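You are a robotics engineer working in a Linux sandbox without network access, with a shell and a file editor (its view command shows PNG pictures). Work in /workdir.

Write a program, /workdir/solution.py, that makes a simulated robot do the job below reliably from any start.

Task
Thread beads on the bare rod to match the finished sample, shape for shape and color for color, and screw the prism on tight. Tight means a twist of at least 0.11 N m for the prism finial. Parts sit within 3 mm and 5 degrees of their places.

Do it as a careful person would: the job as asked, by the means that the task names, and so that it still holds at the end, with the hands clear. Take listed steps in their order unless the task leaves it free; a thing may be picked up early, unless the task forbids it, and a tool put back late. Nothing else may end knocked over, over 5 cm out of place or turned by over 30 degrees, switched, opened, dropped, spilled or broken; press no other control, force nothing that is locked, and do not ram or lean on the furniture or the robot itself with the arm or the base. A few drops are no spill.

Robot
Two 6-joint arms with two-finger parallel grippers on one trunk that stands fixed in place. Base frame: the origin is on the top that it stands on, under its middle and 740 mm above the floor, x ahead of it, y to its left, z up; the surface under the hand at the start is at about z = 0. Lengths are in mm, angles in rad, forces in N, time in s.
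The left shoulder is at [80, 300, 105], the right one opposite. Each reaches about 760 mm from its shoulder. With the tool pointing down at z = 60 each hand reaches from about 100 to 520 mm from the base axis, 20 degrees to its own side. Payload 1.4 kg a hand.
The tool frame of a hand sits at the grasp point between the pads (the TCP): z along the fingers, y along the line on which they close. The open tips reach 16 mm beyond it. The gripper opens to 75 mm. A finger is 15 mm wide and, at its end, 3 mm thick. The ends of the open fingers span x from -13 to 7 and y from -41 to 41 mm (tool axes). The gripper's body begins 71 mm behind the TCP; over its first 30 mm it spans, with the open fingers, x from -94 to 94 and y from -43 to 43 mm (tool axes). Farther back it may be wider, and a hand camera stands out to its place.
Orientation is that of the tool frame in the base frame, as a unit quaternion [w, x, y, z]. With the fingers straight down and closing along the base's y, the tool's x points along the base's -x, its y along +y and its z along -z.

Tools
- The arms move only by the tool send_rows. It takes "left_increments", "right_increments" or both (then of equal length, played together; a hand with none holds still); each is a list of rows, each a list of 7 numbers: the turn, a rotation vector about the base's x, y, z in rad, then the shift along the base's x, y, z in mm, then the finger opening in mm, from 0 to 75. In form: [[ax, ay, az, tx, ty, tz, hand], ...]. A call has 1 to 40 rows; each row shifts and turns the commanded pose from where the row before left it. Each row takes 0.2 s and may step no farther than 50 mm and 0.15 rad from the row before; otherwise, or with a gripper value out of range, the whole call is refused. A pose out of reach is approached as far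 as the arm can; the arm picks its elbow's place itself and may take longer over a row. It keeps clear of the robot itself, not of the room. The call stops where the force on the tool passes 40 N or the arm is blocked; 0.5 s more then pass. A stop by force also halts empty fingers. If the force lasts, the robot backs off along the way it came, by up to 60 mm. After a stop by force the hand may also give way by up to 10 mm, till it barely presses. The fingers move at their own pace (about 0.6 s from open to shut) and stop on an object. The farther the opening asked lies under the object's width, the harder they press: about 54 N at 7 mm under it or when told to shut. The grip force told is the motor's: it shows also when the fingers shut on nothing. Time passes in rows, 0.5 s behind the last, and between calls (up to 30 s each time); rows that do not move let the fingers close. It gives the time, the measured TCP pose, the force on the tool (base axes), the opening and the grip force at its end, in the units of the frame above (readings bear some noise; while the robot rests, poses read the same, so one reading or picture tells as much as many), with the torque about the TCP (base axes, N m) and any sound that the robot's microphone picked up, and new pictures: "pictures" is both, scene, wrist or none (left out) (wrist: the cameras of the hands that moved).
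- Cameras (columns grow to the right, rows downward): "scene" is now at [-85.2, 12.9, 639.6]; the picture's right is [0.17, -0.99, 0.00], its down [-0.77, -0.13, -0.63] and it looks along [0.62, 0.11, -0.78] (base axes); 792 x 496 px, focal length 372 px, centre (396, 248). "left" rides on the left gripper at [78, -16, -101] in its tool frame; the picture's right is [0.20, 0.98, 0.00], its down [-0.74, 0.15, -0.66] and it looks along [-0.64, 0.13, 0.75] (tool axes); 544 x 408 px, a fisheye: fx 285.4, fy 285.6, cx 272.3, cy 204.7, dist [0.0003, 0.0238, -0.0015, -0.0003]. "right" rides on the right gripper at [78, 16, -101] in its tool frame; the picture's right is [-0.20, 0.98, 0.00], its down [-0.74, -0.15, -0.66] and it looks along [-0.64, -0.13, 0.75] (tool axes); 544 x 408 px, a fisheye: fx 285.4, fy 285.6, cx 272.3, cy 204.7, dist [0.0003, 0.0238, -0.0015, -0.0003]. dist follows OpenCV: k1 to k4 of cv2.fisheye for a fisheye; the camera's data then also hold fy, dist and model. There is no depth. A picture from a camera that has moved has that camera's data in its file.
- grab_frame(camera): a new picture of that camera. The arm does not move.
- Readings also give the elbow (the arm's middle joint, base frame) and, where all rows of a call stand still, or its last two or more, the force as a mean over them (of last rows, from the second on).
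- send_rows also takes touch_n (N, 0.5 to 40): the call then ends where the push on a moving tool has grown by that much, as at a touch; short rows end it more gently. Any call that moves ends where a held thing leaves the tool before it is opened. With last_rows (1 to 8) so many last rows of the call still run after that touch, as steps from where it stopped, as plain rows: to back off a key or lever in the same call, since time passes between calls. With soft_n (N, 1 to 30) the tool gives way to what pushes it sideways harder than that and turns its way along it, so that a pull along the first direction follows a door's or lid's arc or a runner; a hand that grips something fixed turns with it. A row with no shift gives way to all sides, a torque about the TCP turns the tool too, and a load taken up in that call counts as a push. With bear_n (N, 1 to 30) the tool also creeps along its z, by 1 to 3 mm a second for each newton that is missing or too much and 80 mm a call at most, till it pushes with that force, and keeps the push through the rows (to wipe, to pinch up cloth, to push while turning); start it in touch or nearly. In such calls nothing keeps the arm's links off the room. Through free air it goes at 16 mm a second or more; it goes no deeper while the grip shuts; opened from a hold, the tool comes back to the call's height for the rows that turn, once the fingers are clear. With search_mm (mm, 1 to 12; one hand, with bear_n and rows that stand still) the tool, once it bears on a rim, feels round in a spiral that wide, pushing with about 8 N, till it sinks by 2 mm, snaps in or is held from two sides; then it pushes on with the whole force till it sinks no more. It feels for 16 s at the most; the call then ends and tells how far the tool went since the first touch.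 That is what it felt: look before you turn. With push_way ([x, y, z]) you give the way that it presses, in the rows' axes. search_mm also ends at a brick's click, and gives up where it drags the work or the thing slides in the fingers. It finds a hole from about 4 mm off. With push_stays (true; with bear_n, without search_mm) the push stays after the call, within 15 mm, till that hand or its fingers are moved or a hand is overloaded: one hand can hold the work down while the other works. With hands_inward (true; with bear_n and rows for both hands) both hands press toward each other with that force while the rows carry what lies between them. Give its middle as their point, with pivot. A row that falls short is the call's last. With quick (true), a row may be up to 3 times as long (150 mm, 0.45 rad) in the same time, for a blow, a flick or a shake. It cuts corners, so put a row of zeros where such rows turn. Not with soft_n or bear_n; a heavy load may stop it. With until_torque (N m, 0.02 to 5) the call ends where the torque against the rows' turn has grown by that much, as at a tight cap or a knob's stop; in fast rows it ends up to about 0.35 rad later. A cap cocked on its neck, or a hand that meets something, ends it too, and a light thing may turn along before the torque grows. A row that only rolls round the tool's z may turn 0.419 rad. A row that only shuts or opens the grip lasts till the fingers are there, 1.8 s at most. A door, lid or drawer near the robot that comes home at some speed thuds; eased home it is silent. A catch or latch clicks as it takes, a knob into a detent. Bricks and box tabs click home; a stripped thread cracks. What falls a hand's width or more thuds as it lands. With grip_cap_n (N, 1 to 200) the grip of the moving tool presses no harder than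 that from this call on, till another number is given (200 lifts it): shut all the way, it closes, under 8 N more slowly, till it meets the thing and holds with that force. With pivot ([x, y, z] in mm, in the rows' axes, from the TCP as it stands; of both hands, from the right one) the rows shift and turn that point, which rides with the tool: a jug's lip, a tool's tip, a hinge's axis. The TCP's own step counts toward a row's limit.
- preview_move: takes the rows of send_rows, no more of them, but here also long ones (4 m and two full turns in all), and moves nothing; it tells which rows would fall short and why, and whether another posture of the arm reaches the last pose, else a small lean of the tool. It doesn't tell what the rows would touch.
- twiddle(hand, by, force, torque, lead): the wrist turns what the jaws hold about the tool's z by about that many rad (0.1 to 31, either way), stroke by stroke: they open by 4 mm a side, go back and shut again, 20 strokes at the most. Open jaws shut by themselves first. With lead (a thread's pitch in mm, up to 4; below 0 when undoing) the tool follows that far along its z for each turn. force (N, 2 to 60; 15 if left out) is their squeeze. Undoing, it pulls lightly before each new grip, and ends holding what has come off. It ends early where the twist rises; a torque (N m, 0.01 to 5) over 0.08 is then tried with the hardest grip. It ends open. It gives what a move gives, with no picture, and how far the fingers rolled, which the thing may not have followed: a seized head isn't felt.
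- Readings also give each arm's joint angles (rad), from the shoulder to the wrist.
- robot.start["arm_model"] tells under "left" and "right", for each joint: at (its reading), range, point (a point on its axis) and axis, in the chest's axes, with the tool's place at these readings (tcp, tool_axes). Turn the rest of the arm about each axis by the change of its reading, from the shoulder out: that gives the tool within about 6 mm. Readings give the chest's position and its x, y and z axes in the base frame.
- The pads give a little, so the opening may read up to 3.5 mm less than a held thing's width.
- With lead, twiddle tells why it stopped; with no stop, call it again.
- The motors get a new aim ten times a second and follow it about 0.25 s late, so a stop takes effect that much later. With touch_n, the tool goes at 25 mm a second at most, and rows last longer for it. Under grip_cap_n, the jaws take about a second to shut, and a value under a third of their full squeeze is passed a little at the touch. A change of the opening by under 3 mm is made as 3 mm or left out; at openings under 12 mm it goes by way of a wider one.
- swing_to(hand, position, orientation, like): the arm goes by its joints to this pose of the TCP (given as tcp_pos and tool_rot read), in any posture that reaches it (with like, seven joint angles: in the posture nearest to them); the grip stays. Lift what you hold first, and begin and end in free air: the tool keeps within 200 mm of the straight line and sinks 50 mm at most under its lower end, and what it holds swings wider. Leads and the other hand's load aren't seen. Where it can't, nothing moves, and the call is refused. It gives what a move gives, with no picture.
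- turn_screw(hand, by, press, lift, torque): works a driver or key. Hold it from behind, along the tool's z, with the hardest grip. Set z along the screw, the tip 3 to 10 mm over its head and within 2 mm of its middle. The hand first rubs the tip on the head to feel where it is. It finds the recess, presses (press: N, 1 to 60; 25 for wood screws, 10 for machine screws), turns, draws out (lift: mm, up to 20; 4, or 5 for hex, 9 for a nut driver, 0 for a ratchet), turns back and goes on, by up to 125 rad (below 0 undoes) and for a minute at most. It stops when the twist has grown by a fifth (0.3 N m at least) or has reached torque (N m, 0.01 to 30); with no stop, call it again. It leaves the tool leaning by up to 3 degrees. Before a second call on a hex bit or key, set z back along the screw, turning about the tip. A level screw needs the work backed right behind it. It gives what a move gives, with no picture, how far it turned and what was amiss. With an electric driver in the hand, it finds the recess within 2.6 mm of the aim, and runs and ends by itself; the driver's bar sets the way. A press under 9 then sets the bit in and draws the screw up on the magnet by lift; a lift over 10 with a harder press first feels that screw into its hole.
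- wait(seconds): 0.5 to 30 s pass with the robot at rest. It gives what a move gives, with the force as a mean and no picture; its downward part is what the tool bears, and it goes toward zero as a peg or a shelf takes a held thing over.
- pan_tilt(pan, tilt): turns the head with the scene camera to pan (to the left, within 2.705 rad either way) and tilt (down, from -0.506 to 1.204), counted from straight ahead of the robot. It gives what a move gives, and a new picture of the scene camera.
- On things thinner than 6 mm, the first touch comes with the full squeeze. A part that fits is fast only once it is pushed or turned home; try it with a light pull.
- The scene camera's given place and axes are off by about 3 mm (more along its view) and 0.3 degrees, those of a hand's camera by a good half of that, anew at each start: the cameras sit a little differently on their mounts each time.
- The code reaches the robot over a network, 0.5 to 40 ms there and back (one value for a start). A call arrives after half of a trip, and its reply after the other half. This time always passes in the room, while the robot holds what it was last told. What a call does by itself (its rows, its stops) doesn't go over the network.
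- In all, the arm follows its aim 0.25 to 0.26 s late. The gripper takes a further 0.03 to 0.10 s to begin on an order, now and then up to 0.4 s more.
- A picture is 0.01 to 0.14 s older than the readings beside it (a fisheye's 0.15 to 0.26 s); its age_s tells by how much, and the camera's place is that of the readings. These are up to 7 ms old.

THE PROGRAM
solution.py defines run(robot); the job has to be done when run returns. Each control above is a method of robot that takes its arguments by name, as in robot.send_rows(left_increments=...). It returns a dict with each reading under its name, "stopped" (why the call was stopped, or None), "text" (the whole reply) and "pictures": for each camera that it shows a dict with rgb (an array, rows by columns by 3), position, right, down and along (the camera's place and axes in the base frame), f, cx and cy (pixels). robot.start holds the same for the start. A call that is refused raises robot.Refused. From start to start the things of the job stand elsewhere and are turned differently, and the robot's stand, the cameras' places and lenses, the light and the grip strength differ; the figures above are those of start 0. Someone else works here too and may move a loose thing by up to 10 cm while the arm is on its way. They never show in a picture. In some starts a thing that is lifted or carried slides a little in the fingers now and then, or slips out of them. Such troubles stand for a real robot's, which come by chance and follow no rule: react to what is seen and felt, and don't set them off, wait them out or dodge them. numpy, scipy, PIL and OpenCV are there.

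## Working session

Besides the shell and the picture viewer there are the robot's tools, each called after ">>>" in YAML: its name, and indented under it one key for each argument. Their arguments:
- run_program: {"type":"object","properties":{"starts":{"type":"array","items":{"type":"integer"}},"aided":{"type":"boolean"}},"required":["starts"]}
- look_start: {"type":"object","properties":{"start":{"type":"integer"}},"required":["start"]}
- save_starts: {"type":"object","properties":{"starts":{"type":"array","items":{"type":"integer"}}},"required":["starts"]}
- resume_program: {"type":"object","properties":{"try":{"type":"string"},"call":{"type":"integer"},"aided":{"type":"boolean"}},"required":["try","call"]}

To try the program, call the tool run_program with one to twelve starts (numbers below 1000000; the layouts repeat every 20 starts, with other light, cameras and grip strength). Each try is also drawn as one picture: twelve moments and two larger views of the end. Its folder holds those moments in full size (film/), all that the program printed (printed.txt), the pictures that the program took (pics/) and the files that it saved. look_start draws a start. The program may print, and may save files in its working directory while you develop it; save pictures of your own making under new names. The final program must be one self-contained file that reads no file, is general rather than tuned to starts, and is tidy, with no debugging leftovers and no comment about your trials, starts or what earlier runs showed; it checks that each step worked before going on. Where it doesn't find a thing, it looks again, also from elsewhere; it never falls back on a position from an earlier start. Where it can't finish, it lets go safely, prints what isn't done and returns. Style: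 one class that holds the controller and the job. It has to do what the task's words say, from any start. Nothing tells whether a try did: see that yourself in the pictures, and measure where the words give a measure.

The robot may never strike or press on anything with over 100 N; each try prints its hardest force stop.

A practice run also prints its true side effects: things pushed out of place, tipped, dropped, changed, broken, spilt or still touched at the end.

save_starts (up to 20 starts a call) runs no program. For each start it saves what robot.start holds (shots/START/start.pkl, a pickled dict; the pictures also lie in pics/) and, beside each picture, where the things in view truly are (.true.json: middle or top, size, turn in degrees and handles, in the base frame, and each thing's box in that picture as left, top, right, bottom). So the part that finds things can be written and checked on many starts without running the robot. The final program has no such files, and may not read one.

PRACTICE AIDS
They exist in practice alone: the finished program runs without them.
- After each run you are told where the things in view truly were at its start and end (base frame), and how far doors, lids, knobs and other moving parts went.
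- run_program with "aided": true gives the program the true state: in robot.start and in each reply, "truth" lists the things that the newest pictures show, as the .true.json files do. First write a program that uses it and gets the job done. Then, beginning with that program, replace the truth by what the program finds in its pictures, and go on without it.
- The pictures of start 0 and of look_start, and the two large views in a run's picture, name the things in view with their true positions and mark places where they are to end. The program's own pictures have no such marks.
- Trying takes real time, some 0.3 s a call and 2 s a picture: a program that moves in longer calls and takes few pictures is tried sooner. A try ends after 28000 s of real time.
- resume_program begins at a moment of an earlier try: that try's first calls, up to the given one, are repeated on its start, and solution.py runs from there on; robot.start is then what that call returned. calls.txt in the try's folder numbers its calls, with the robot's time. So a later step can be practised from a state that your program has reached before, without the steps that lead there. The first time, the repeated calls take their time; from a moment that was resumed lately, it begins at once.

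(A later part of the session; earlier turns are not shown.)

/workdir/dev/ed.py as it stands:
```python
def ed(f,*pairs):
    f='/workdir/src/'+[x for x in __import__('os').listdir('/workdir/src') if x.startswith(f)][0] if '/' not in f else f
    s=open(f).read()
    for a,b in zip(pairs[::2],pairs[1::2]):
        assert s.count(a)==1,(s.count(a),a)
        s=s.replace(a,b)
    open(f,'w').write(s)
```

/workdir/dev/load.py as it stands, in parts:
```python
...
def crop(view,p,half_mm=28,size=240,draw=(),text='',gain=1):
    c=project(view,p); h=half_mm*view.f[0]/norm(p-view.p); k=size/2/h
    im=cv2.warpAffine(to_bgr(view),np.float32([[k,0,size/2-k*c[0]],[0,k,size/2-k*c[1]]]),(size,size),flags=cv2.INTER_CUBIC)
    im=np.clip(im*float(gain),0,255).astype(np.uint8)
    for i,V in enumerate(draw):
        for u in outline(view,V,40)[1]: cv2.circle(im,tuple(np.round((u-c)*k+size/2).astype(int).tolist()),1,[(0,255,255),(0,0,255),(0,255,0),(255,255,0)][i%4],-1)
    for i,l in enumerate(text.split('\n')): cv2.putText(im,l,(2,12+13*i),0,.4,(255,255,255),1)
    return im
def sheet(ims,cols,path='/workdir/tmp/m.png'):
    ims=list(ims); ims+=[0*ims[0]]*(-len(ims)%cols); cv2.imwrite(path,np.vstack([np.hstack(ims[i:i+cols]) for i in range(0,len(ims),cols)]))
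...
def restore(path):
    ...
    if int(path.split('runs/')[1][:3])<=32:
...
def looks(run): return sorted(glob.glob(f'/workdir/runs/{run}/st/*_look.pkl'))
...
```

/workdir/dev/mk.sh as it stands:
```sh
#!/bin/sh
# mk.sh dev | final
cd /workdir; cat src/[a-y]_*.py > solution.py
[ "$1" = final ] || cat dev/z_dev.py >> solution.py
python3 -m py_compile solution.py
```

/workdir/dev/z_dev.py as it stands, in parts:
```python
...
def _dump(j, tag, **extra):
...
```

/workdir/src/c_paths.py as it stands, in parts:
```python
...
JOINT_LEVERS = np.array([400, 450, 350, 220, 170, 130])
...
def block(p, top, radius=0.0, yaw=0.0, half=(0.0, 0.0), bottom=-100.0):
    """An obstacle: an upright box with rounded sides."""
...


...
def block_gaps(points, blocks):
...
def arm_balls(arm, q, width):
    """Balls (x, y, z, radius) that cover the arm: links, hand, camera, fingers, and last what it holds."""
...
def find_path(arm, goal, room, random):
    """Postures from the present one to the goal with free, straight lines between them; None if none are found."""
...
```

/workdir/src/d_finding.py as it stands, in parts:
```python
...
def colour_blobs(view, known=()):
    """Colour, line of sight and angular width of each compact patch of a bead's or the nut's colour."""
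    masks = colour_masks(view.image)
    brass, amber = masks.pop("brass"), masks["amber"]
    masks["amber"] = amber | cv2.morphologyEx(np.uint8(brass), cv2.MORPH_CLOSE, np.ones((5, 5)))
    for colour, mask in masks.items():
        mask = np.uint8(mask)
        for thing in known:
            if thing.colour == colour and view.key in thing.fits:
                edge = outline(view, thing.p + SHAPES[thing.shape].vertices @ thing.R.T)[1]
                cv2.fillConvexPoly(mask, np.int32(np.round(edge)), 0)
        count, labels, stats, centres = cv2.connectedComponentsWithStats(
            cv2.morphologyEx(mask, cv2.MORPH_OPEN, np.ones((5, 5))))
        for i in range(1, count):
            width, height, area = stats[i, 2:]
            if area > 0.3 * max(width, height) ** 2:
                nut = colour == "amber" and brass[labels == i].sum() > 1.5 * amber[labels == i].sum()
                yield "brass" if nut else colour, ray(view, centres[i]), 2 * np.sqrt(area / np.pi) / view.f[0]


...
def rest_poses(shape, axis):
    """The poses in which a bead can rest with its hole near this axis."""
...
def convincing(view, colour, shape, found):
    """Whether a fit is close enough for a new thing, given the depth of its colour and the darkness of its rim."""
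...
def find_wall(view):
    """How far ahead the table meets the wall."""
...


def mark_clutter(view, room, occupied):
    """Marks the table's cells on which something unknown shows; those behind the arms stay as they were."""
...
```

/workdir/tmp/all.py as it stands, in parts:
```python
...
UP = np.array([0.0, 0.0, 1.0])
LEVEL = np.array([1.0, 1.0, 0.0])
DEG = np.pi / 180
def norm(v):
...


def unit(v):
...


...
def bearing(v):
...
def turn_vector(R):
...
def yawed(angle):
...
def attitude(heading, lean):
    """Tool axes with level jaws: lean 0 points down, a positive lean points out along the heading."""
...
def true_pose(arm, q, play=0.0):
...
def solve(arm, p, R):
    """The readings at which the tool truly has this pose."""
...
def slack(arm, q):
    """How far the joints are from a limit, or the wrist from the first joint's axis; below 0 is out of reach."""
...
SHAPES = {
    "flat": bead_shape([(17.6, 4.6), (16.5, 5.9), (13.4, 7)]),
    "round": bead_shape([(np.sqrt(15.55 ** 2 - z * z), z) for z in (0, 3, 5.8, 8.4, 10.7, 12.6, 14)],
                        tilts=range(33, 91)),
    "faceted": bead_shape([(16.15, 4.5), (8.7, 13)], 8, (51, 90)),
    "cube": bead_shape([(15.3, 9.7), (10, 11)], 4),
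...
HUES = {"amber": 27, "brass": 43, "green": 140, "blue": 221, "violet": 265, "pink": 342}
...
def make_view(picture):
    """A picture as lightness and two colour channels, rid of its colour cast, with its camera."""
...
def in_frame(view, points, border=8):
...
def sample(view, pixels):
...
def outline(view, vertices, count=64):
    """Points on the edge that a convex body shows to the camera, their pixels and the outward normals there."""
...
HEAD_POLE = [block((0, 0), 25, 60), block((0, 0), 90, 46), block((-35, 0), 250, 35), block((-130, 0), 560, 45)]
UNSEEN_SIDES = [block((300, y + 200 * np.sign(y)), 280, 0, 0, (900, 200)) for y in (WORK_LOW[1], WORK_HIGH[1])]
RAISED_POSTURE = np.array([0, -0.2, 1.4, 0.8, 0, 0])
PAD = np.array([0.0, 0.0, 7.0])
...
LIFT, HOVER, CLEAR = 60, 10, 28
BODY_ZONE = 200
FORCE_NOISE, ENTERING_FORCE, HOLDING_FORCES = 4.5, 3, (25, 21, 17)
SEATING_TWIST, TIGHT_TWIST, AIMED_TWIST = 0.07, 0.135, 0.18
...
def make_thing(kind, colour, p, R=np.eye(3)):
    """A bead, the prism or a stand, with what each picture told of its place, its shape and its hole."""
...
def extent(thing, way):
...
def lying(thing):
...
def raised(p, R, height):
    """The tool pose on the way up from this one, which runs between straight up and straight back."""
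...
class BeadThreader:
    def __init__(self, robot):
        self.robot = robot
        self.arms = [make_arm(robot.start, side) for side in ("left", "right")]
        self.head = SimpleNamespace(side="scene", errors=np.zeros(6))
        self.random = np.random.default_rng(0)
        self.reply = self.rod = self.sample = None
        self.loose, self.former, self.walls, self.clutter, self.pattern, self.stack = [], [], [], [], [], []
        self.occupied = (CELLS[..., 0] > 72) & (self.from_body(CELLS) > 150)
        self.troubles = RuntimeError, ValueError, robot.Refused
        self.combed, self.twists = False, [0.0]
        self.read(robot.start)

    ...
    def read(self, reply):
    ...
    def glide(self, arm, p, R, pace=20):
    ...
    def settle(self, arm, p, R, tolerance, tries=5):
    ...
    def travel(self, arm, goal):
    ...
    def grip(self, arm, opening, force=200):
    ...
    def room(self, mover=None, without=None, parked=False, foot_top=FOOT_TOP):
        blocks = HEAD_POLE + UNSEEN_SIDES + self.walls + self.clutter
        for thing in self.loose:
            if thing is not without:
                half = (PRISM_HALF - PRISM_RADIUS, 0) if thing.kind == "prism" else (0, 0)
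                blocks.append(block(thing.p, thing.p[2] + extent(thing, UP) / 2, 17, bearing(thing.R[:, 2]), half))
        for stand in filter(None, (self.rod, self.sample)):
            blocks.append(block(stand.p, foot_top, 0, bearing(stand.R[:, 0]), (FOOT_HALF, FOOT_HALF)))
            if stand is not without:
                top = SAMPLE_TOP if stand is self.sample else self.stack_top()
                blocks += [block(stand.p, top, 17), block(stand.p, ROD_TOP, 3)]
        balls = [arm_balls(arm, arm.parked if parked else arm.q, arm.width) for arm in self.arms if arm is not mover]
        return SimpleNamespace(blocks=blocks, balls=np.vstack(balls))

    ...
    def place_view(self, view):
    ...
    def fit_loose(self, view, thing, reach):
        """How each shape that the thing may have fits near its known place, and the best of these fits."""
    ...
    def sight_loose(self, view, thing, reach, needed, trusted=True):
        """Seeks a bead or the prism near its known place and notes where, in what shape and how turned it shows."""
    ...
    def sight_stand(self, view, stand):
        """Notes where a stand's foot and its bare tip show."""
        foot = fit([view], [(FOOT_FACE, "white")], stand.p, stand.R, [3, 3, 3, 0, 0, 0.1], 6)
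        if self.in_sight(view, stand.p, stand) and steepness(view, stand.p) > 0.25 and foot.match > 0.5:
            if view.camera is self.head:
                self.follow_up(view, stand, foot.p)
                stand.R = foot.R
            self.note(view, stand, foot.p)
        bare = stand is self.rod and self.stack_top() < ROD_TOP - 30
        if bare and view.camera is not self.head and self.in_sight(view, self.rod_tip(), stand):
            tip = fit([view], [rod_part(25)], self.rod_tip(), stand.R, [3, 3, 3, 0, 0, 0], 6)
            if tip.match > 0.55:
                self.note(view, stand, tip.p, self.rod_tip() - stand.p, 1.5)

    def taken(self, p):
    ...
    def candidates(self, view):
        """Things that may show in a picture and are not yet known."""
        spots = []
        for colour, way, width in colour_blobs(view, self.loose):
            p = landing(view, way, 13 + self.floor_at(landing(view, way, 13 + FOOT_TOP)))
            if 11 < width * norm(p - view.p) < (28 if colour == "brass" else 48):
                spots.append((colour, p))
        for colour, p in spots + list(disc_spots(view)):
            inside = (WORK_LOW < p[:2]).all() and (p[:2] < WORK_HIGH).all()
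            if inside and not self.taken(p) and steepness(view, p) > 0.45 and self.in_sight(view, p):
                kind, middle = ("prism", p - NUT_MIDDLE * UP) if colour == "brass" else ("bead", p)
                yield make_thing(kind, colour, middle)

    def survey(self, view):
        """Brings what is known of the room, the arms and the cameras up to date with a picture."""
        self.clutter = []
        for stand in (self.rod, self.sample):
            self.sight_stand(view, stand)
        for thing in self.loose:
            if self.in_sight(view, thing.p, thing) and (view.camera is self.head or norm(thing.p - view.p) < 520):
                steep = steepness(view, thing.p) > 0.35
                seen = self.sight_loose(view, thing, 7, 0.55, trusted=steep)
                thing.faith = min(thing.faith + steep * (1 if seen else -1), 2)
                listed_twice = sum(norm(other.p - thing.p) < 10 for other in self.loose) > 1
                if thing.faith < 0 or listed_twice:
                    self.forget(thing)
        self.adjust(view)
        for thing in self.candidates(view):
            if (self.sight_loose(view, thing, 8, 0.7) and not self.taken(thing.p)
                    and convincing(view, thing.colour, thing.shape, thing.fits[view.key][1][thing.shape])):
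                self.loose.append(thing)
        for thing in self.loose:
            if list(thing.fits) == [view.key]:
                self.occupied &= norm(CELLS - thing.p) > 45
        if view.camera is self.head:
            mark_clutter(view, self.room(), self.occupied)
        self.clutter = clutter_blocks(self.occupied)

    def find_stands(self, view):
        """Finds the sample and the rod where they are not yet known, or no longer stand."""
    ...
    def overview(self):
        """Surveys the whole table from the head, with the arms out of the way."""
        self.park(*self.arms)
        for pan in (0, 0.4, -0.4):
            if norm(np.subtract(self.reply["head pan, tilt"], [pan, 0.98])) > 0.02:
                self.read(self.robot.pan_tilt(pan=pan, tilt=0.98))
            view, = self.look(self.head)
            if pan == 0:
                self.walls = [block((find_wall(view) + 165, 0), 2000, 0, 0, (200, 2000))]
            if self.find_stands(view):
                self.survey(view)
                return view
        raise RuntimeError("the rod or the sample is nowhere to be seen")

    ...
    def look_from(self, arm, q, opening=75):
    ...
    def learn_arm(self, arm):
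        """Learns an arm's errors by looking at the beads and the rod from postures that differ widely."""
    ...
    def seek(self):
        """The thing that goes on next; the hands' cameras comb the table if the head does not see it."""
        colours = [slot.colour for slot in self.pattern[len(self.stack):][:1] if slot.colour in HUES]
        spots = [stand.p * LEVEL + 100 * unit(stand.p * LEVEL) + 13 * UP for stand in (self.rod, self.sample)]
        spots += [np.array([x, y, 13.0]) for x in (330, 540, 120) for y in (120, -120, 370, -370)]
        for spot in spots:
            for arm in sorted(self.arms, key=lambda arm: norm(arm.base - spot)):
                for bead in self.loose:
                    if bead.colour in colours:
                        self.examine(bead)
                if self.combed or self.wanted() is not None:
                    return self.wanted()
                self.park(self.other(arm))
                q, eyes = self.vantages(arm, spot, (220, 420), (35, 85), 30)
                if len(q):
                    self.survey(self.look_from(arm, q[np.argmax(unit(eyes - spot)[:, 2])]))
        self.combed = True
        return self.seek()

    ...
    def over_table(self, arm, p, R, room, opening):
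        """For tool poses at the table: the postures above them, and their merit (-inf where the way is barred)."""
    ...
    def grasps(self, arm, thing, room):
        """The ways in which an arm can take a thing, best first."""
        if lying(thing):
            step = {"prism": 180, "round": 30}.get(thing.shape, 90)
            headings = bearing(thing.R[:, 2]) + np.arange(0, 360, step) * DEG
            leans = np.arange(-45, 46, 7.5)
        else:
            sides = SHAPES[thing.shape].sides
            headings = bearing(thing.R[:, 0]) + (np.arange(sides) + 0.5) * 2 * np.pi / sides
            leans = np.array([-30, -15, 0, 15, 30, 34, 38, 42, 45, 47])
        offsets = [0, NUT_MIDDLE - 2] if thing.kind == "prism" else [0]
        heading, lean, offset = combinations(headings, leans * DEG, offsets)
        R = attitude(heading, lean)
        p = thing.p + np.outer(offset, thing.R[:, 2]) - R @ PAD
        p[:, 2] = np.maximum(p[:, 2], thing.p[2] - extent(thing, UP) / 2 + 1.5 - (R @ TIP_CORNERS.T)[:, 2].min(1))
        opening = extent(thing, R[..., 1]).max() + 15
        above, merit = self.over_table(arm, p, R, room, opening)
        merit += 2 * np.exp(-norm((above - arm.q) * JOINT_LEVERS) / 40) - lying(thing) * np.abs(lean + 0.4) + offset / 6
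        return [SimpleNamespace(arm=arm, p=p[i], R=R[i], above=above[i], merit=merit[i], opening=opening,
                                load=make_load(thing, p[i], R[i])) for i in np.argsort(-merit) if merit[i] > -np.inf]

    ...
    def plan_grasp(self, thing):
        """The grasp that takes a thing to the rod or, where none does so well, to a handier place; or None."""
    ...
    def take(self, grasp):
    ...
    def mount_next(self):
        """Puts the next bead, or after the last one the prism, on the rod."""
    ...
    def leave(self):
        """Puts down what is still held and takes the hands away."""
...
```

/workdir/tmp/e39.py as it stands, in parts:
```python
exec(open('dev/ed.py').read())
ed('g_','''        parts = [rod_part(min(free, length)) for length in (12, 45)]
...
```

View /workdir/runs/051_start30005/film.png

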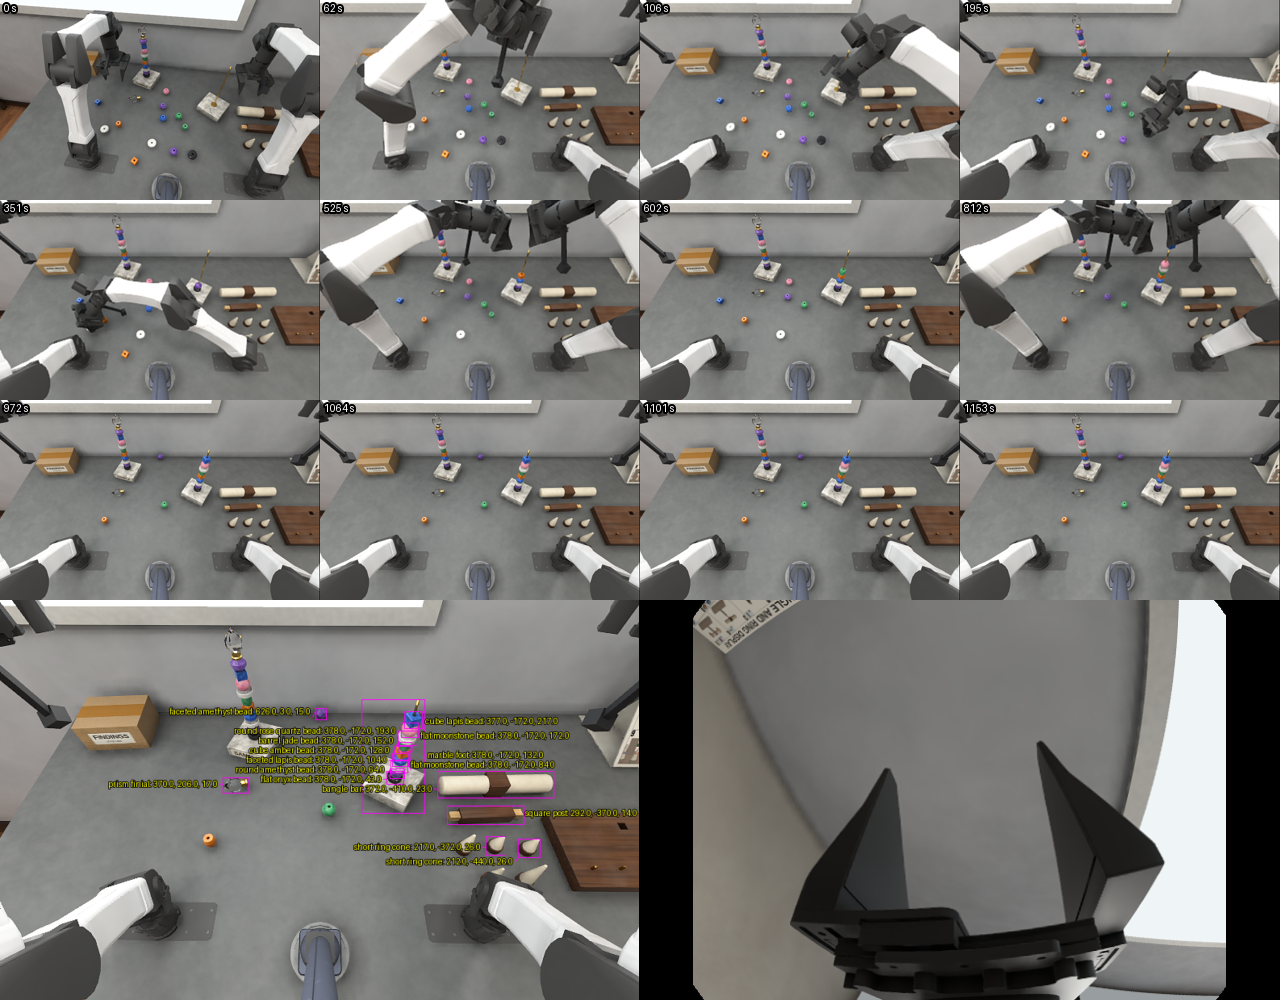

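```bash
cd /workdir; cat > /tmp/e.py <<'E'
exec(open('dev/ed.py').read())
ed('f_', '''        self.loose, self.former, self.walls, self.clutter, self.pattern, self.stack = [], [], [], [], [], []
''', '''        self.loose, self.former, self.hints, self.clutter, self.pattern, self.stack = [], [], [], [], [], []
''', '''        self.combed, self.twists = False, [0.0]
''', '''        self.wall, self.combed, self.twists = 1000.0, False, [0.0]
''', '''        blocks = HEAD_POLE + UNSEEN_SIDES + self.walls + self.clutter
''', '''        """The obstacles; what hangs on the wall may stand out, but low down there is room as far as things lie."""
        farthest = max([self.wall - WALL_HANGINGS] + [thing.p[0] + 15 for thing in self.loose])
        blocks = HEAD_POLE + UNSEEN_SIDES + self.clutter
        for ahead, bottom in ((self.wall - WALL_HANGINGS, 150), (farthest, 0)):
            blocks.append(block((ahead + 200, 0), 2000, 0, 0, (200, 2000), bottom))
''', '''BODY_ZONE = 200
''', '''BODY_ZONE, WALL_HANGINGS = 200, 35
''', '''self.walls = [block((find_wall(view) + 165, 0), 2000, 0, 0, (200, 2000))]''', '''self.wall = find_wall(view)''',
'''        for thing in self.candidates(view):
            if (self.sight_loose(view, thing, 8, 0.7) and not self.taken(thing.p)
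                    and convincing(view, thing.colour, thing.shape, thing.fits[view.key][1][thing.shape])):
                self.loose.append(thing)
''', '''        doubtful = []
        for thing in self.candidates(view):
            if (self.sight_loose(view, thing, 8, 0.7) and not self.taken(thing.p)
                    and convincing(view, thing.colour, thing.shape, thing.fits[view.key][1][thing.shape])):
                self.loose.append(thing)
            else:
                doubtful.append(thing)
''', '''        if view.camera is self.head:
            mark_clutter(''', '''        if view.camera is self.head:
            self.hints = doubtful
            mark_clutter(''')
ed('g_', '''        colours = [slot.colour for slot in self.pattern[len(self.stack):][:1] if slot.colour in HUES]
        spots = [stand.p * LEVEL + 100 * unit(stand.p * LEVEL) + 13 * UP for stand in (self.rod, self.sample)]
''', '''        colour = next((slot.colour for slot in self.pattern[len(self.stack):]), "brass")
        spots = [hint.p for hint in self.hints if hint.colour == colour][:3]
        spots += [stand.p * LEVEL + 100 * unit(stand.p * LEVEL) + 13 * UP for stand in (self.rod, self.sample)]
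''', '''                    if bead.colour in colours:
''', '''                    if bead.kind == "bead" and bead.colour == colour and colour in HUES:
''', '''{"prism": 180, "round": 30}''', '''{"prism": 180, "round": 15, "faceted": 15}''')
E
python3 /tmp/e.py; grep -n "HUES =" -A3 src/*.py; grep -n "^SHAPES" -B22 -A14 src/b_*.py
cat > /tmp/w.py <<'E'
exec(open('/workdir/dev/load.py').read())
for s in (505,512,500,502):
    st=pickle.load(open(f'/workdir/shots/{s}/start.pkl','rb'))
    j=BeadThreader(SimpleNamespace(start=st,Refused=Refused,preview_move=lambda **k:{'text':''}))
    v=make_view(st['pictures']['scene']); v.camera,v.key=j.head,'scene'; v.state=np.r_[v.p,turn_vector(v.R)]; j.place_view(v)
    j.wall={5:646,12:646,0:696,2:746}[s%20]
    j.find_stands(v); j.survey(v); j.clutter=[]; j.loose=[]
    print(s,j.rod.p,j.sample.p)
    for y in range(-300,301,100):
      for shape in ('faceted','barrel'):
        t=make_thing('bead','violet',np.array([j.wall-20,y,15.]),rest_poses(shape,yawed(0.7)[:,0])[0]); t.shape=shape; t.scores={shape:1}; j.loose=[t]
        t0=time.time(); g=j.plan_grasp(t)
        print(y,shape,g and (g.arm.side,round(bearing(g.R[:,2])/DEG),round(g.load.lean/DEG),round(g.merit,1),g.load.tries, find_path(g.arm,g.above,j.room(g.arm,parked=True),j.random) is not None),round(time.time()-t0,1))
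E
OMP_NUM_THREADS=1 python3 /tmp/w.py
```

```text
src/b_outline.py:23:HUES = {"amber": 27, "brass": 43, "green": 140, "blue": 221, "violet": 265, "pink": 342}
src/b_outline.py-24-FOOT_HALF, FOOT_TOP, SEAT, ROD_TOP, SAMPLE_TOP, PRISM_HALF, PRISM_RADIUS = 55, 31, 36, 263.5, 316, 30, 17
src/b_outline.py-25-BEDDING = 0.2
src/b_outline.py-26-FOOT_FACE = lathe([(FOOT_HALF * np.sqrt(2), 0)], 4) @ yawed(np.pi / 4)
1-# ---------------------------------------------------------------- the things and their outlines in pictures
2-
3-def lathe(profile, sides=32):
4-    """The vertices of a turned body with this profile of (radius, z)."""
5-    radius, z = np.array(profile, float).T
6-    return apply(yawed(np.arange(sides) * 2 * np.pi / sides)[:, None], np.c_[radius, 0 * z, z]).reshape(-1, 3)
7-
8-
9-def bead_shape(half, sides=32, tilts=(90,)):
10-    """A bead from half its profile; besides upright, it can rest with its hole at these tilts in degrees."""
11-    return SimpleNamespace(vertices=lathe(half + [(r, -z) for r, z in half], sides), sides=sides,
12-                           tilts=np.r_[0, tilts] * DEG, height=2 * half[-1][1])
13-
14-
15:SHAPES = {
16-    "flat": bead_shape([(17.6, 4.6), (16.5, 5.9), (13.4, 7)]),
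17-    "round": bead_shape([(np.sqrt(15.55 ** 2 - z * z), z) for z in (0, 3, 5.8, 8.4, 10.7, 12.6, 14)],
18-                        tilts=range(33, 91)),
19-    "faceted": bead_shape([(16.15, 4.5), (8.7, 13)], 8, (51, 90)),
20-    "cube": bead_shape([(15.3, 9.7), (10, 11)], 4),
21-    "barrel": bead_shape([(12.15, 0), (11.8, 4.5), (10.85, 9), (9.4, 13)]),
22-}
23-HUES = {"amber": 27, "brass": 43, "green": 140, "blue": 221, "violet": 265, "pink": 342}
24-FOOT_HALF, FOOT_TOP, SEAT, ROD_TOP, SAMPLE_TOP, PRISM_HALF, PRISM_RADIUS = 55, 31, 36, 263.5, 316, 30, 17
25-BEDDING = 0.2
26-FOOT_FACE = lathe([(FOOT_HALF * np.sqrt(2), 0)], 4) @ yawed(np.pi / 4)
27-NUT = lathe([(10.5, -30), (10.5, -26.5), (8.6, -15)])
28-NUT_MIDDLE = -22
29-LIT_RIM = lathe([(17.1, 5.2)])
505 [ 379.5  -168.31   31.  ] [518.16 179.37  31.  ]
-300 faceted None 0.1
-300 barrel None 0.0
-200 faceted None 0.1
-200 barrel None 0.0
-100 faceted None 0.1
-100 barrel None 0.0
0 faceted None 0.1
0 barrel None 0.0
100 faceted None 0.1
100 barrel None 0.0
200 faceted None 0.1
200 barrel None 0.0
300 faceted None 0.1
300 barrel None 0.0
512 [ 221.11 -104.18   31.  ] [503.47  45.44  31.  ]
-300 faceted None 0.1
-300 barrel None 0.0
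-200 faceted None 0.1
-200 barrel None 0.0
-100 faceted None 0.1
-100 barrel None 0.0
0 faceted None 0.1
0 barrel None 0.0
100 faceted None 0.1
100 barrel None 0.0
200 faceted None 0.1
200 barrel None 0.0
300 faceted None 0.1
300 barrel None 0.0
500 [253.98  43.38  31.  ] [546.14  88.87  31.  ]
-300 faceted None 0.1
-300 barrel None 0.0
-200 faceted None 0.1
-200 barrel None 0.0
-100 faceted None 0.1
-100 barrel None 0.0
0 faceted None 0.1
0 barrel None 0.0
100 faceted None 0.1
100 barrel None 0.0
200 faceted None 0.1
200 barrel None 0.0
300 faceted None 0.1
300 barrel None 0.0
502 [349.71 -21.97  31.  ] [529.31 203.34  31.  ]
-300 faceted None 0.1
-300 barrel None 0.0
-200 faceted None 0.1
-200 barrel None 0.0
-100 faceted None 0.1
-100 barrel None 0.0
0 faceted None 0.1
0 barrel None 0.0
100 faceted None 0.1
100 barrel None 0.0
200 faceted None 0.1
200 barrel None 0.0
300 faceted None 0.1
300 barrel None 0.0
```

```bash
cd /workdir; cat > /tmp/w2.py <<'E'
exec(open('/workdir/dev/load.py').read())
s=505
st=pickle.load(open(f'/workdir/shots/{s}/start.pkl','rb'))
j=BeadThreader(SimpleNamespace(start=st,Refused=Refused,preview_move=lambda **k:{'text':''}))
v=make_view(st['pictures']['scene']); v.camera,v.key=j.head,'scene'; v.state=np.r_[v.p,turn_vector(v.R)]; j.place_view(v)
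j.wall=646
j.find_stands(v); j.survey(v); j.clutter=[]; j.loose=[]
for y in (0,-300):
  t=make_thing('bead','violet',np.array([626,y,15.]),rest_poses('faceted',yawed(0.7)[:,0])[0]); t.shape='faceted'; j.loose=[t]
  a=j.arms[1]; room=j.room(a,t,parked=True)
  for lean in (30,37.5,45):
    R=attitude(0,lean*DEG); p=t.p-R@PAD; q=solve(a,p,R); b=arm_balls(a,q,46)
    print(y,lean,q,slack(a,q)); print((block_gaps(b,room.blocks)-b[:,3]).round()[12:]); print((b[:,2]-b[:,3]).round()[12:])
E
OMP_NUM_THREADS=1 python3 /tmp/w2.py
```

```text
0 30 [0.53 1.34 0.16 1.17 0.25 0.47] -0.2945407465204806
[ 50.  50.   6.   6.   8.   8.  19.  89. 127. 103.  50.  53.  44.  55.  37.  57.  18.  75.  50.  53.  44.  55.  37.  57.  18.  75.]
[ 62.  62.  86.  86.  91.  91. 103.  94.  68.  41.  -7.   1.   8.  14.  24.  34.  50.  54.  -7.   1.   8.  14.  24.  34.  50.  54.]
0 37.5 [0.55 1.35 0.16 1.04 0.32 0.45] -0.29313906661172995
[ 39.  39.  -4.  -4.  -2.  -2.  12.  81. 109. 106.  26.  29.  22.  34.  17.  39.   4.  59.  26.  29.  22.  34.  17.  39.   4.  59.]
[ 65.  65.  95.  95. 102. 102. 106.  91.  61.  30.   1.   8.  16.  20.  33.  39.  59.  56.   1.   8.  16.  20.  33.  39.  59.  56.]
0 45 [0.56 1.15 0.6  0.68 0.39 0.43] 0.1530488209685565
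[37. 37. -8. -8. -5. -5. 12. 80. 94. 92.  9. 14.  7. 20.  5. 29. -3. 50.  9. 14.  7. 20.  5. 29. -3. 50.]
[ 64.  64.  98.  98. 109. 109. 103.  83.  50.  17.   6.  12.  21.  23.  38.  40.  64.  55.   6.  12.  21.  23.  38.  40.  64.  55.]
-300 30 [0.   0.91 0.96 0.74 0.   0.  ] 0.5120979724896024
[ 15.  15. -27. -27. -16. -16. -23.  47.  87.  91.  10.  12.   4.  15.  -3.  17. -22.  34.  10.  12.   4.  15.  -3.  17. -22.  34.]
[ 75.  75.  99.  99. 104. 104. 115. 106.  80.  53.   6.  14.  21.  27.  37.  47.  63.  66.   6.  14.  21.  27.  37.  47.  63.  66.]
-300 37.5 [0.   0.77 1.26 0.45 0.   0.  ] 0.8091536705522975
[ 26.  26. -12. -12. -16. -16.  -5.  64. 103.  80.   9.  13.   6.  18.   1.  23. -13.  42.   9.  13.   6.  18.   1.  23. -13.  42.]
[ 70.  70. 100. 100. 107. 107. 111.  96.  66.  35.   6.  13.  21.  25.  38.  44.  64.  61.   6.  13.  21.  25.  38.  44.  64.  61.]
-300 45 [0.   0.68 1.49 0.18 0.   0.  ] 1.0374014168757657
[37. 37. -8. -8. -5. -5. 12. 80. 99. 74.  9. 14.  7. 20.  5. 29. -3. 50.  9. 14.  7. 20.  5. 29. -3. 50.]
[ 64.  64.  98.  98. 109. 109. 103.  83.  50.  17.   6.  12.  21.  23.  38.  40.  64.  55.   6.  12.  21.  23.  38.  40.  64.  55.]
```

```bash
cd /workdir; cat > /tmp/e.py <<'E'
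exec(open('dev/ed.py').read())
ed('f_', 'thing.p[0] + 15 for', 'thing.p[0] + 20 for', 'WALL_HANGINGS, 150)', 'WALL_HANGINGS, 200)')
ed('g_', '''{"prism": 180, "round": 15, "faceted": 15}.get(thing.shape, 90)''', '''{"prism": 180, "cube": 90, "flat": 90}.get(thing.shape, 15)''',
 'leans = np.arange(-45, 46, 7.5)', 'leans = np.r_[-45:46:7.5, 50]',
'''        opening = extent(thing, R[..., 1]).max() + 15
        above, merit = self.over_table(arm, p, R, room, opening)
        merit += 2 * np.exp(-norm((above - arm.q) * JOINT_LEVERS) / 40) - lying(thing) * np.abs(lean + 0.4) + offset / 6
''', '''        widths = extent(thing, R[..., 1])
        opening = widths.max() + 15
        above, merit = self.over_table(arm, p, R, room, opening)
        merit += 2 * np.exp(-norm((above - arm.q) * JOINT_LEVERS) / 40) + offset / 6
        merit -= lying(thing) * (np.abs(lean + 0.4) + (widths - widths.min()) / 4)
''')
E
python3 /tmp/e.py; OMP_NUM_THREADS=1 python3 /tmp/w.py | paste - - 
```

```text
505 [ 379.5  -168.31   31.  ] [518.16 179.37  31.  ]	-300 faceted ('right', -5, 50, np.float64(0.4), 0, True) 1.2
-300 barrel ('right', -5, 50, np.float64(-0.5), 0, True) 1.3	-200 faceted ('right', 10, 50, np.float64(-0.0), 0, True) 1.2
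-200 barrel ('right', 10, 50, np.float64(-0.2), 0, True) 1.2	-100 faceted None 0.1
-100 barrel None 0.1	0 faceted ('left', -5, 50, np.float64(2.1), 0, True) 2.6
0 barrel ('left', -5, 50, np.float64(1.3), 0, True) 2.4	100 faceted None 0.1
100 barrel None 0.1	200 faceted None 0.1
200 barrel None 0.1	300 faceted ('left', -5, 50, np.float64(0.4), 0, True) 1.2
300 barrel ('left', -5, 50, np.float64(-0.5), 0, True) 1.3	512 [ 221.11 -104.18   31.  ] [503.47  45.44  31.  ]
-300 faceted ('right', -5, 50, np.float64(0.4), 0, True) 1.4	-300 barrel ('right', -5, 50, np.float64(-0.5), 0, True) 1.1
-200 faceted ('right', -5, 50, np.float64(0.3), 0, True) 1.0	-200 barrel ('right', 10, 50, np.float64(-0.2), 0, True) 1.1
-100 faceted ('right', 10, 50, np.float64(1.1), 0, True) 1.1	-100 barrel ('right', 10, 50, np.float64(0.9), 0, True) 1.0
0 faceted None 0.1	0 barrel None 0.1
100 faceted None 0.1	100 barrel None 0.1
200 faceted ('left', -5, 50, np.float64(1.1), 0, True) 0.9	200 barrel ('left', -5, 50, np.float64(0.2), 0, True) 0.9
300 faceted ('left', -5, 50, np.float64(0.4), 0, True) 1.1	300 barrel ('left', -5, 50, np.float64(-0.5), 0, True) 0.9
500 [253.98  43.38  31.  ] [546.14  88.87  31.  ]	-300 faceted ('right', -5, 50, np.float64(0.4), 0, True) 0.9
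-300 barrel ('right', -5, 50, np.float64(-0.5), 0, True) 0.9	-200 faceted ('right', -5, 50, np.float64(0.3), 0, True) 0.9
-200 barrel ('right', 10, 50, np.float64(-0.4), 0, True) 0.9	-100 faceted ('right', 10, 50, np.float64(1.1), 0, True) 0.9
-100 barrel ('right', 10, 50, np.float64(0.9), 0, True) 0.8	0 faceted None 0.1
0 barrel None 0.1	100 faceted None 0.1
100 barrel None 0.1	200 faceted ('left', -5, 50, np.float64(1.0), 0, True) 0.9
200 barrel ('left', -5, 50, np.float64(0.1), 0, True) 0.9	300 faceted ('left', -5, 50, np.float64(0.4), 0, True) 1.0
300 barrel ('left', -5, 50, np.float64(-0.5), 0, True) 0.9	502 [349.71 -21.97  31.  ] [529.31 203.34  31.  ]
-300 faceted ('right', -5, 50, np.float64(0.5), 0, True) 1.0	-300 barrel ('right', -5, 50, np.float64(-0.5), 0, True) 1.1
-200 faceted ('right', -5, 50, np.float64(0.3), 0, True) 1.1	-200 barrel ('right', -5, 50, np.float64(-0.6), 0, True) 1.2
-100 faceted None 0.1	-100 barrel None 0.1
0 faceted None 0.1	0 barrel None 0.1
100 faceted None 0.1	100 barrel None 0.1
200 faceted None 0.1	200 barrel None 0.1
300 faceted ('left', -5, 50, np.float64(0.5), 0, True) 1.1	300 barrel ('left', -5, 50, np.float64(-0.5), 0, True) 1.0
```

```bash
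cd /workdir; sed -i 's/^        t0=time.time(); g=j.plan_grasp(t)/        t0=time.time(); g=j.plan_grasp(t)\n        if g is None and shape=="faceted": u=j.plan_push(t); print(y,"push",u and (u.arm.side,u.p,u.end,u.R[:,2],u.R[:,0]),round(time.time()-t0,1))\n        continue/' /tmp/w.py; OMP_NUM_THREADS=1 python3 /tmp/w.py
```

```text
505 [ 379.5  -168.31   31.  ] [518.16 179.37  31.  ]
-100 push ('left', array([ 616.92, -145.02,   24.18]), array([616.92, -25.93,  24.18]), array([ 0.59, -0.52, -0.62]), array([0.74, 0.65, 0.16])) 1.4
100 push None 1.1
200 push None 1.1
512 [ 221.11 -104.18   31.  ] [503.47  45.44  31.  ]
0 push None 1.3
100 push None 1.2
500 [253.98  43.38  31.  ] [546.14  88.87  31.  ]
0 push ('right', array([664.38,  28.71,  28.46]), array([664.38, -52.78,  28.46]), array([ 0.58,  0.53, -0.62]), array([ 0.28, -0.84, -0.45])) 1.1
100 push None 1.1
502 [349.71 -21.97  31.  ] [529.31 203.34  31.  ]
-100 push ('right', array([717.62, -55.3 ,  24.  ]), array([ 709.38, -149.56,   24.  ]), array([ 0.57,  0.52, -0.63]), array([ 0.62, -0.78, -0.08])) 1.2
0 push None 1.1
100 push None 0.5
200 push None 1.1
```

```bash
cd /workdir; OMP_NUM_THREADS=1 python3 dev/surv.py; python3 - <<'E'
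import pickle,numpy as np
R=pickle.load(open('/workdir/tmp/surv.pkl','rb'))
import collections
D=collections.defaultdict(list)
for r in R:
    for o in r[1]:
        if o[0].startswith('extra'): D[r[0]%20,o[0]].append((r[0],tuple(np.round(o[1][:2]).astype(int).tolist())))
for k in sorted(D):
    P=np.array([p for _,p in D[k]]); m=np.median(P,0)
    odd=[x for x in D[k] if np.linalg.norm(np.array(x[1])-m)>25 or len(P)<3]
    if odd: print(k,len(P),odd)
E
```

```text
visible 1914 cpu 2.2949122089249996 Counter({'extra green': 95, 'extra amber': 27, 'miss prism finial': 17, 'miss flat onyx bead': 4, 'miss cube lapis bead': 4, 'miss flat moonstone bead': 3, 'miss barrel jade bead': 3, 'miss round amethyst bead': 2, 'miss cube amber bead': 1, 'stands': 1, 'miss faceted lapis bead': 1, 'extra white': 1, 'miss round jade bead': 1}) [527]
(3, 'extra white') 1 [(583, (649, 313))]
(9, 'extra amber') 1 [(549, (340, -394))]
(14, 'extra amber') 10 [(574, (564, 417)), (634, (552, 421))]
```

```bash
cd /workdir; cat > /tmp/x.py <<'E'
exec(open('/workdir/dev/load.py').read())
ims=[]
for s,p in ((549,(340,-394)),(574,(564,417)),(634,(552,421)),(583,(649,313))):
    st=pickle.load(open(f'/workdir/shots/{s}/start.pkl','rb'))
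    j=BeadThreader(SimpleNamespace(start=st,Refused=Refused))
    v=make_view(st['pictures']['scene']); v.camera,v.key=j.head,'scene'; v.state=np.r_[v.p,turn_vector(v.R)]; j.place_view(v)
    j.find_stands(v); j.survey(v)
    for t in j.loose:
        if t.colour=='amber' or norm(t.p[:2]-p)<20:
            f=t.fits['scene'][1][t.shape]
            edge = outline(v, f.p + SHAPES[t.shape].vertices @ f.R.T)[1]
            rings = sample(v, edge.mean(0) + np.multiply.outer([0.35, 0.55, 0.75, 0.9, 1.6], edge - edge.mean(0)))
            sat=np.percentile(norm(rings[:3,:,1:])/(1+rings[:3,:,0]),[25,50,75])
            rings /= 1 + np.median(rings[4, :, 0])
            print(s,t.colour,t.shape,t.p,round(f.match,2),'depth',np.percentile(norm(rings[:3, :, 1:]), 75).round(2),'sat',sat,'hue',(np.median(bearing(rings[:3,:,1:]))/DEG).round())
            ims.append(crop(v,t.p,60,240,text=f'{s} {t.colour} {t.shape}',draw=[f.p+SHAPES[t.shape].vertices@f.R.T]))
sheet(ims,5)
E
OMP_NUM_THREADS=1 python3 /tmp/x.py
```

```text
549 amber barrel [ 340.15 -393.81   12.09] 0.82 depth 0.55 sat [0.29 0.31 0.33] hue 33.0
549 amber barrel [274.84 144.94  13.  ] 0.97 depth 0.61 sat [0.36 0.47 0.66] hue 27.0
549 amber cube [124.61 183.1   11.  ] 0.8 depth 0.76 sat [0.57 0.64 0.67] hue 31.0
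574 amber flat [564.2  416.7   17.52] 0.77 depth 0.43 sat [0.19 0.26 0.29] hue 31.0
574 amber barrel [277.33 190.61  13.  ] 0.99 depth 0.83 sat [0.64 0.76 0.85] hue 29.0
574 amber cube [ 94.71 150.02  11.  ] 0.93 depth 0.65 sat [0.47 0.5  0.59] hue 30.0
634 amber cube [551.69 421.27  11.  ] 0.9 depth 0.43 sat [0.04 0.2  0.28] hue 30.0
634 amber barrel [270.39 192.64  13.  ] 0.97 depth 0.7 sat [0.55 0.71 0.8 ] hue 31.0
634 amber cube [ 86.04 151.33  11.  ] 0.96 depth 0.53 sat [0.42 0.45 0.54] hue 39.0
583 amber barrel [330.77  40.45  13.  ] 0.99 depth 0.73 sat [0.52 0.63 0.77] hue 27.0
583 amber cube [218.24 137.69  11.  ] 0.94 depth 0.68 sat [0.42 0.49 0.66] hue 26.0
583 white flat [649.07 312.74  17.52] 0.77 depth 0.14 sat [0.07 0.07 0.09] hue 36.0
```

View /workdir/tmp/m.png

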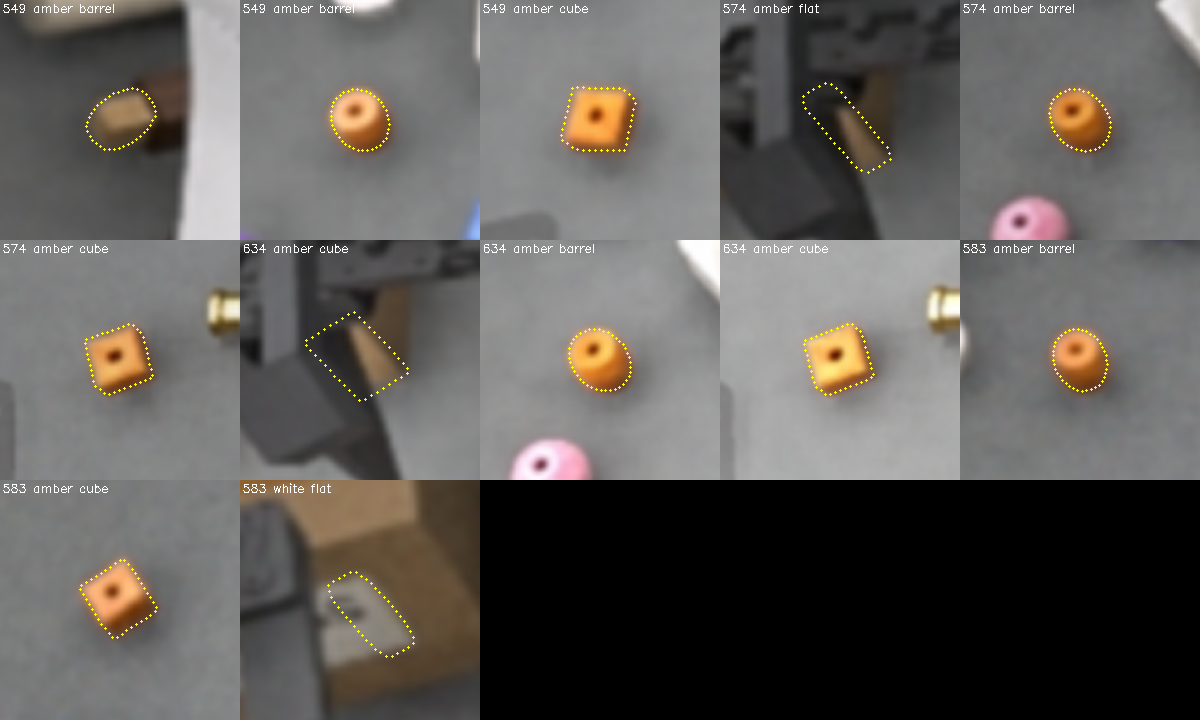

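```bash
cd /workdir; sed -i 's/cv2.MORPH_CLOSE, np.ones((5, 5)))/cv2.MORPH_CLOSE, np.ones((7, 7)))/' src/d_*.py; ls -d runs/*/st | tail -60 | tr '\n' ' '; cat > /tmp/x.py <<'E'
exec(open('/workdir/dev/load.py').read())
def stats(v,shape,f):
    edge = outline(v, f.p + SHAPES[shape].vertices @ f.R.T)[1]
    rings = sample(v, edge.mean(0) + np.multiply.outer([0.35, 0.55, 0.75, 0.9, 1.6], edge - edge.mean(0)))
    sat=np.percentile(norm(rings[:3,:,1:])/(1+rings[:3,:,0]),75)
    rings /= 1 + np.median(rings[4, :, 0])
    return sat,np.percentile(norm(rings[:3, :, 1:]), 75)
out=[]
for d in sorted(glob.glob('/workdir/runs/*/st'))[-60:]:
    run=d.split('/')[-2]; L=looks(run)[:40:2]; S=[]
    for f in L:
        j,views=restore(f); v=views[0]
        for t in j.loose:
            if t.colour=='amber' and t.faith>=1 and in_frame(v,t.p,20) and norm(t.p-v.p)<(900 if v.camera.side=='scene' else 450):
                fits,best=j.fit_loose(v,t,7)
                if best.match>0.8: S.append((*stats(v,t.shape,fits[t.shape]),v.camera.side=='scene'))
    if S: S=np.array(S); out.append(S); print(run,len(S),S[:,:2].min(0),end=' | ')
S=np.vstack(out); print(); print(np.percentile(S[:,0],[0,1,2,5,10,50]),np.percentile(S[:,1],[0,1,2,5,10,50]))
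E
OMP_NUM_THREADS=1 timeout 550 python3 /tmp/x.py
```

```text
runs/033_start82/st runs/033_start87/st runs/034_start102/st runs/034_start107/st runs/034_start45/st runs/034_start50/st runs/034_start52/st runs/034_start53/st runs/034_start54/st runs/034_start56/st runs/034_start59/st runs/034_start66/st runs/034_start82/st runs/034_start87/st runs/035_start56/st runs/036_start56/st runs/037_start56/st runs/038_start56/st runs/039_start120/st runs/039_start121/st runs/039_start123/st runs/039_start124/st runs/039_start128/st runs/039_start129/st runs/039_start130/st runs/039_start131/st runs/039_start135/st runs/039_start136/st runs/039_start137/st runs/039_start138/st runs/041_start12017/st runs/041_start200/st runs/041_start201/st runs/041_start204/st runs/041_start208/st runs/041_start209/st runs/041_start211/st runs/041_start215/st runs/041_start218/st runs/041_start5010/st runs/041_start6012/st runs/041_start9016/st runs/043_start12017/st runs/044_start12017/st runs/045_start12017/st runs/046_start12017/st runs/048_start12017/st runs/049_start10019/st runs/049_start1002/st runs/049_start120/st runs/049_start12017/st runs/049_start123/st runs/049_start129/st runs/049_start130/st runs/049_start13000/st runs/049_start135/st runs/049_start20018/st runs/049_start218/st runs/049_start8014/st runs/050_start129/st 033_start82 7 [0.74 0.76] | 033_start87 12 [0.77 0.59] | 034_start102 10 [0.01 0.01] | 034_start107 10 [0.74 0.73] | 034_start45 14 [0.36 0.41] | 034_start50 10 [0.42 0.41] | 034_start52 11 [0.74 0.55] | 034_start53 16 [0.73 0.56] | 034_start54 8 [0.42 0.43] | 034_start56 13 [0.72 0.55] | 034_start59 14 [0.55 0.56] | 034_start66 14 [0.78 0.63] | 034_start82 8 [0.75 0.73] | 034_start87 11 [0.77 0.61] | 035_start56 9 [0.75 0.73] | 036_start56 1 [0.76 0.74] | Traceback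 (most recent call last):
  File "/tmp/x.py", line 12, in <module>
    j,views=restore(f); v=views[0]
            ~~~~~~~^^^
  File "<string>", line 47, in restore
EOFError: Ran out of input
```

```bash
cd /workdir; cat > /tmp/e.py <<'E'
exec(open('dev/ed.py').read())
ed('f_', '(28 if colour == "brass" else 48)', '{"brass": 28, "amber": 42}.get(colour, 48)')
E
python3 /tmp/e.py
cat > dev/hooks.py <<'E'
exec(open('/workdir/dev/hooks_base.py').read())
def main(r):
    j = BeadThreader(r)
    for arm in j.arms: j.glide(arm, *true_pose(arm, RAISED_POSTURE), 30)
    j.overview()
    for arm in j.arms: j.learn_arm(arm); j.overview(); P('wall', j.wall)
    true_wall = 640 + 50 * round((j.wall - 646) / 50)
    t = max((t for t in j.loose if t.colour == 'violet'), key=lambda t: t.scores['faceted'] - t.scores['round'])
    slot = SimpleNamespace(colour='violet', shape='faceted', scores={s: 1.0 if s == 'faceted' else 0.7 for s in SHAPES})
    ghost = make_thing('bead', 'violet', np.array([true_wall - 14., 580, 15])); ghost.shape = 'round'; ghost.scores = dict.fromkeys(SHAPES, 0)
    opts = []
    j.loose.append(ghost)
    for arm in j.arms:
        for g in j.grasps(arm, t, j.room(arm, t, parked=True)):
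            for y in (0, -50, -100, -150, 250, -250):
                R = attitude(0, 50 * DEG); p = np.array([true_wall - 17., y, 16]) - R @ PAD
                ab, m = j.over_table(arm, p[None], R[None], j.room(arm, t, parked=True), 45)
                if m[0] > -np.inf: opts.append((-g.load.lean * 10 + g.merit - abs(y) / 50, g, p, R, ab[0]))
    _, g, p, R, ab = max(opts, key=lambda o: o[0]); arm = g.arm
    P('chosen', arm.side, g.load.lean / DEG, p)
    j.loose.pop(); j.survey(j.look_from(arm, g.above, g.opening))
    g = min(j.grasps(arm, t, j.room(arm, t, parked=True)), key=lambda h: norm(turn_vector(h.R @ g.R.T)))
    j.take(g); j.loose.append(ghost)
    j.travel(arm, ab); j.glide(arm, p + 8 * UP, R); j.settle(arm, p + 8 * UP, R, 2, 3); j.glide(arm, p - 1 * UP, R, 3)
    arm.load = None; j.grip(arm, 48); j.glide(arm, *raised(p, R, LIFT)); j.loose.pop()
    j.pattern = [slot]; _dump(j, 'mark')
    j.mount_next(); j.leave()
E
cp dev/hooks.py dev/hooks_wall.py; sh dev/mk.sh dev
```

```text
(no output)
```

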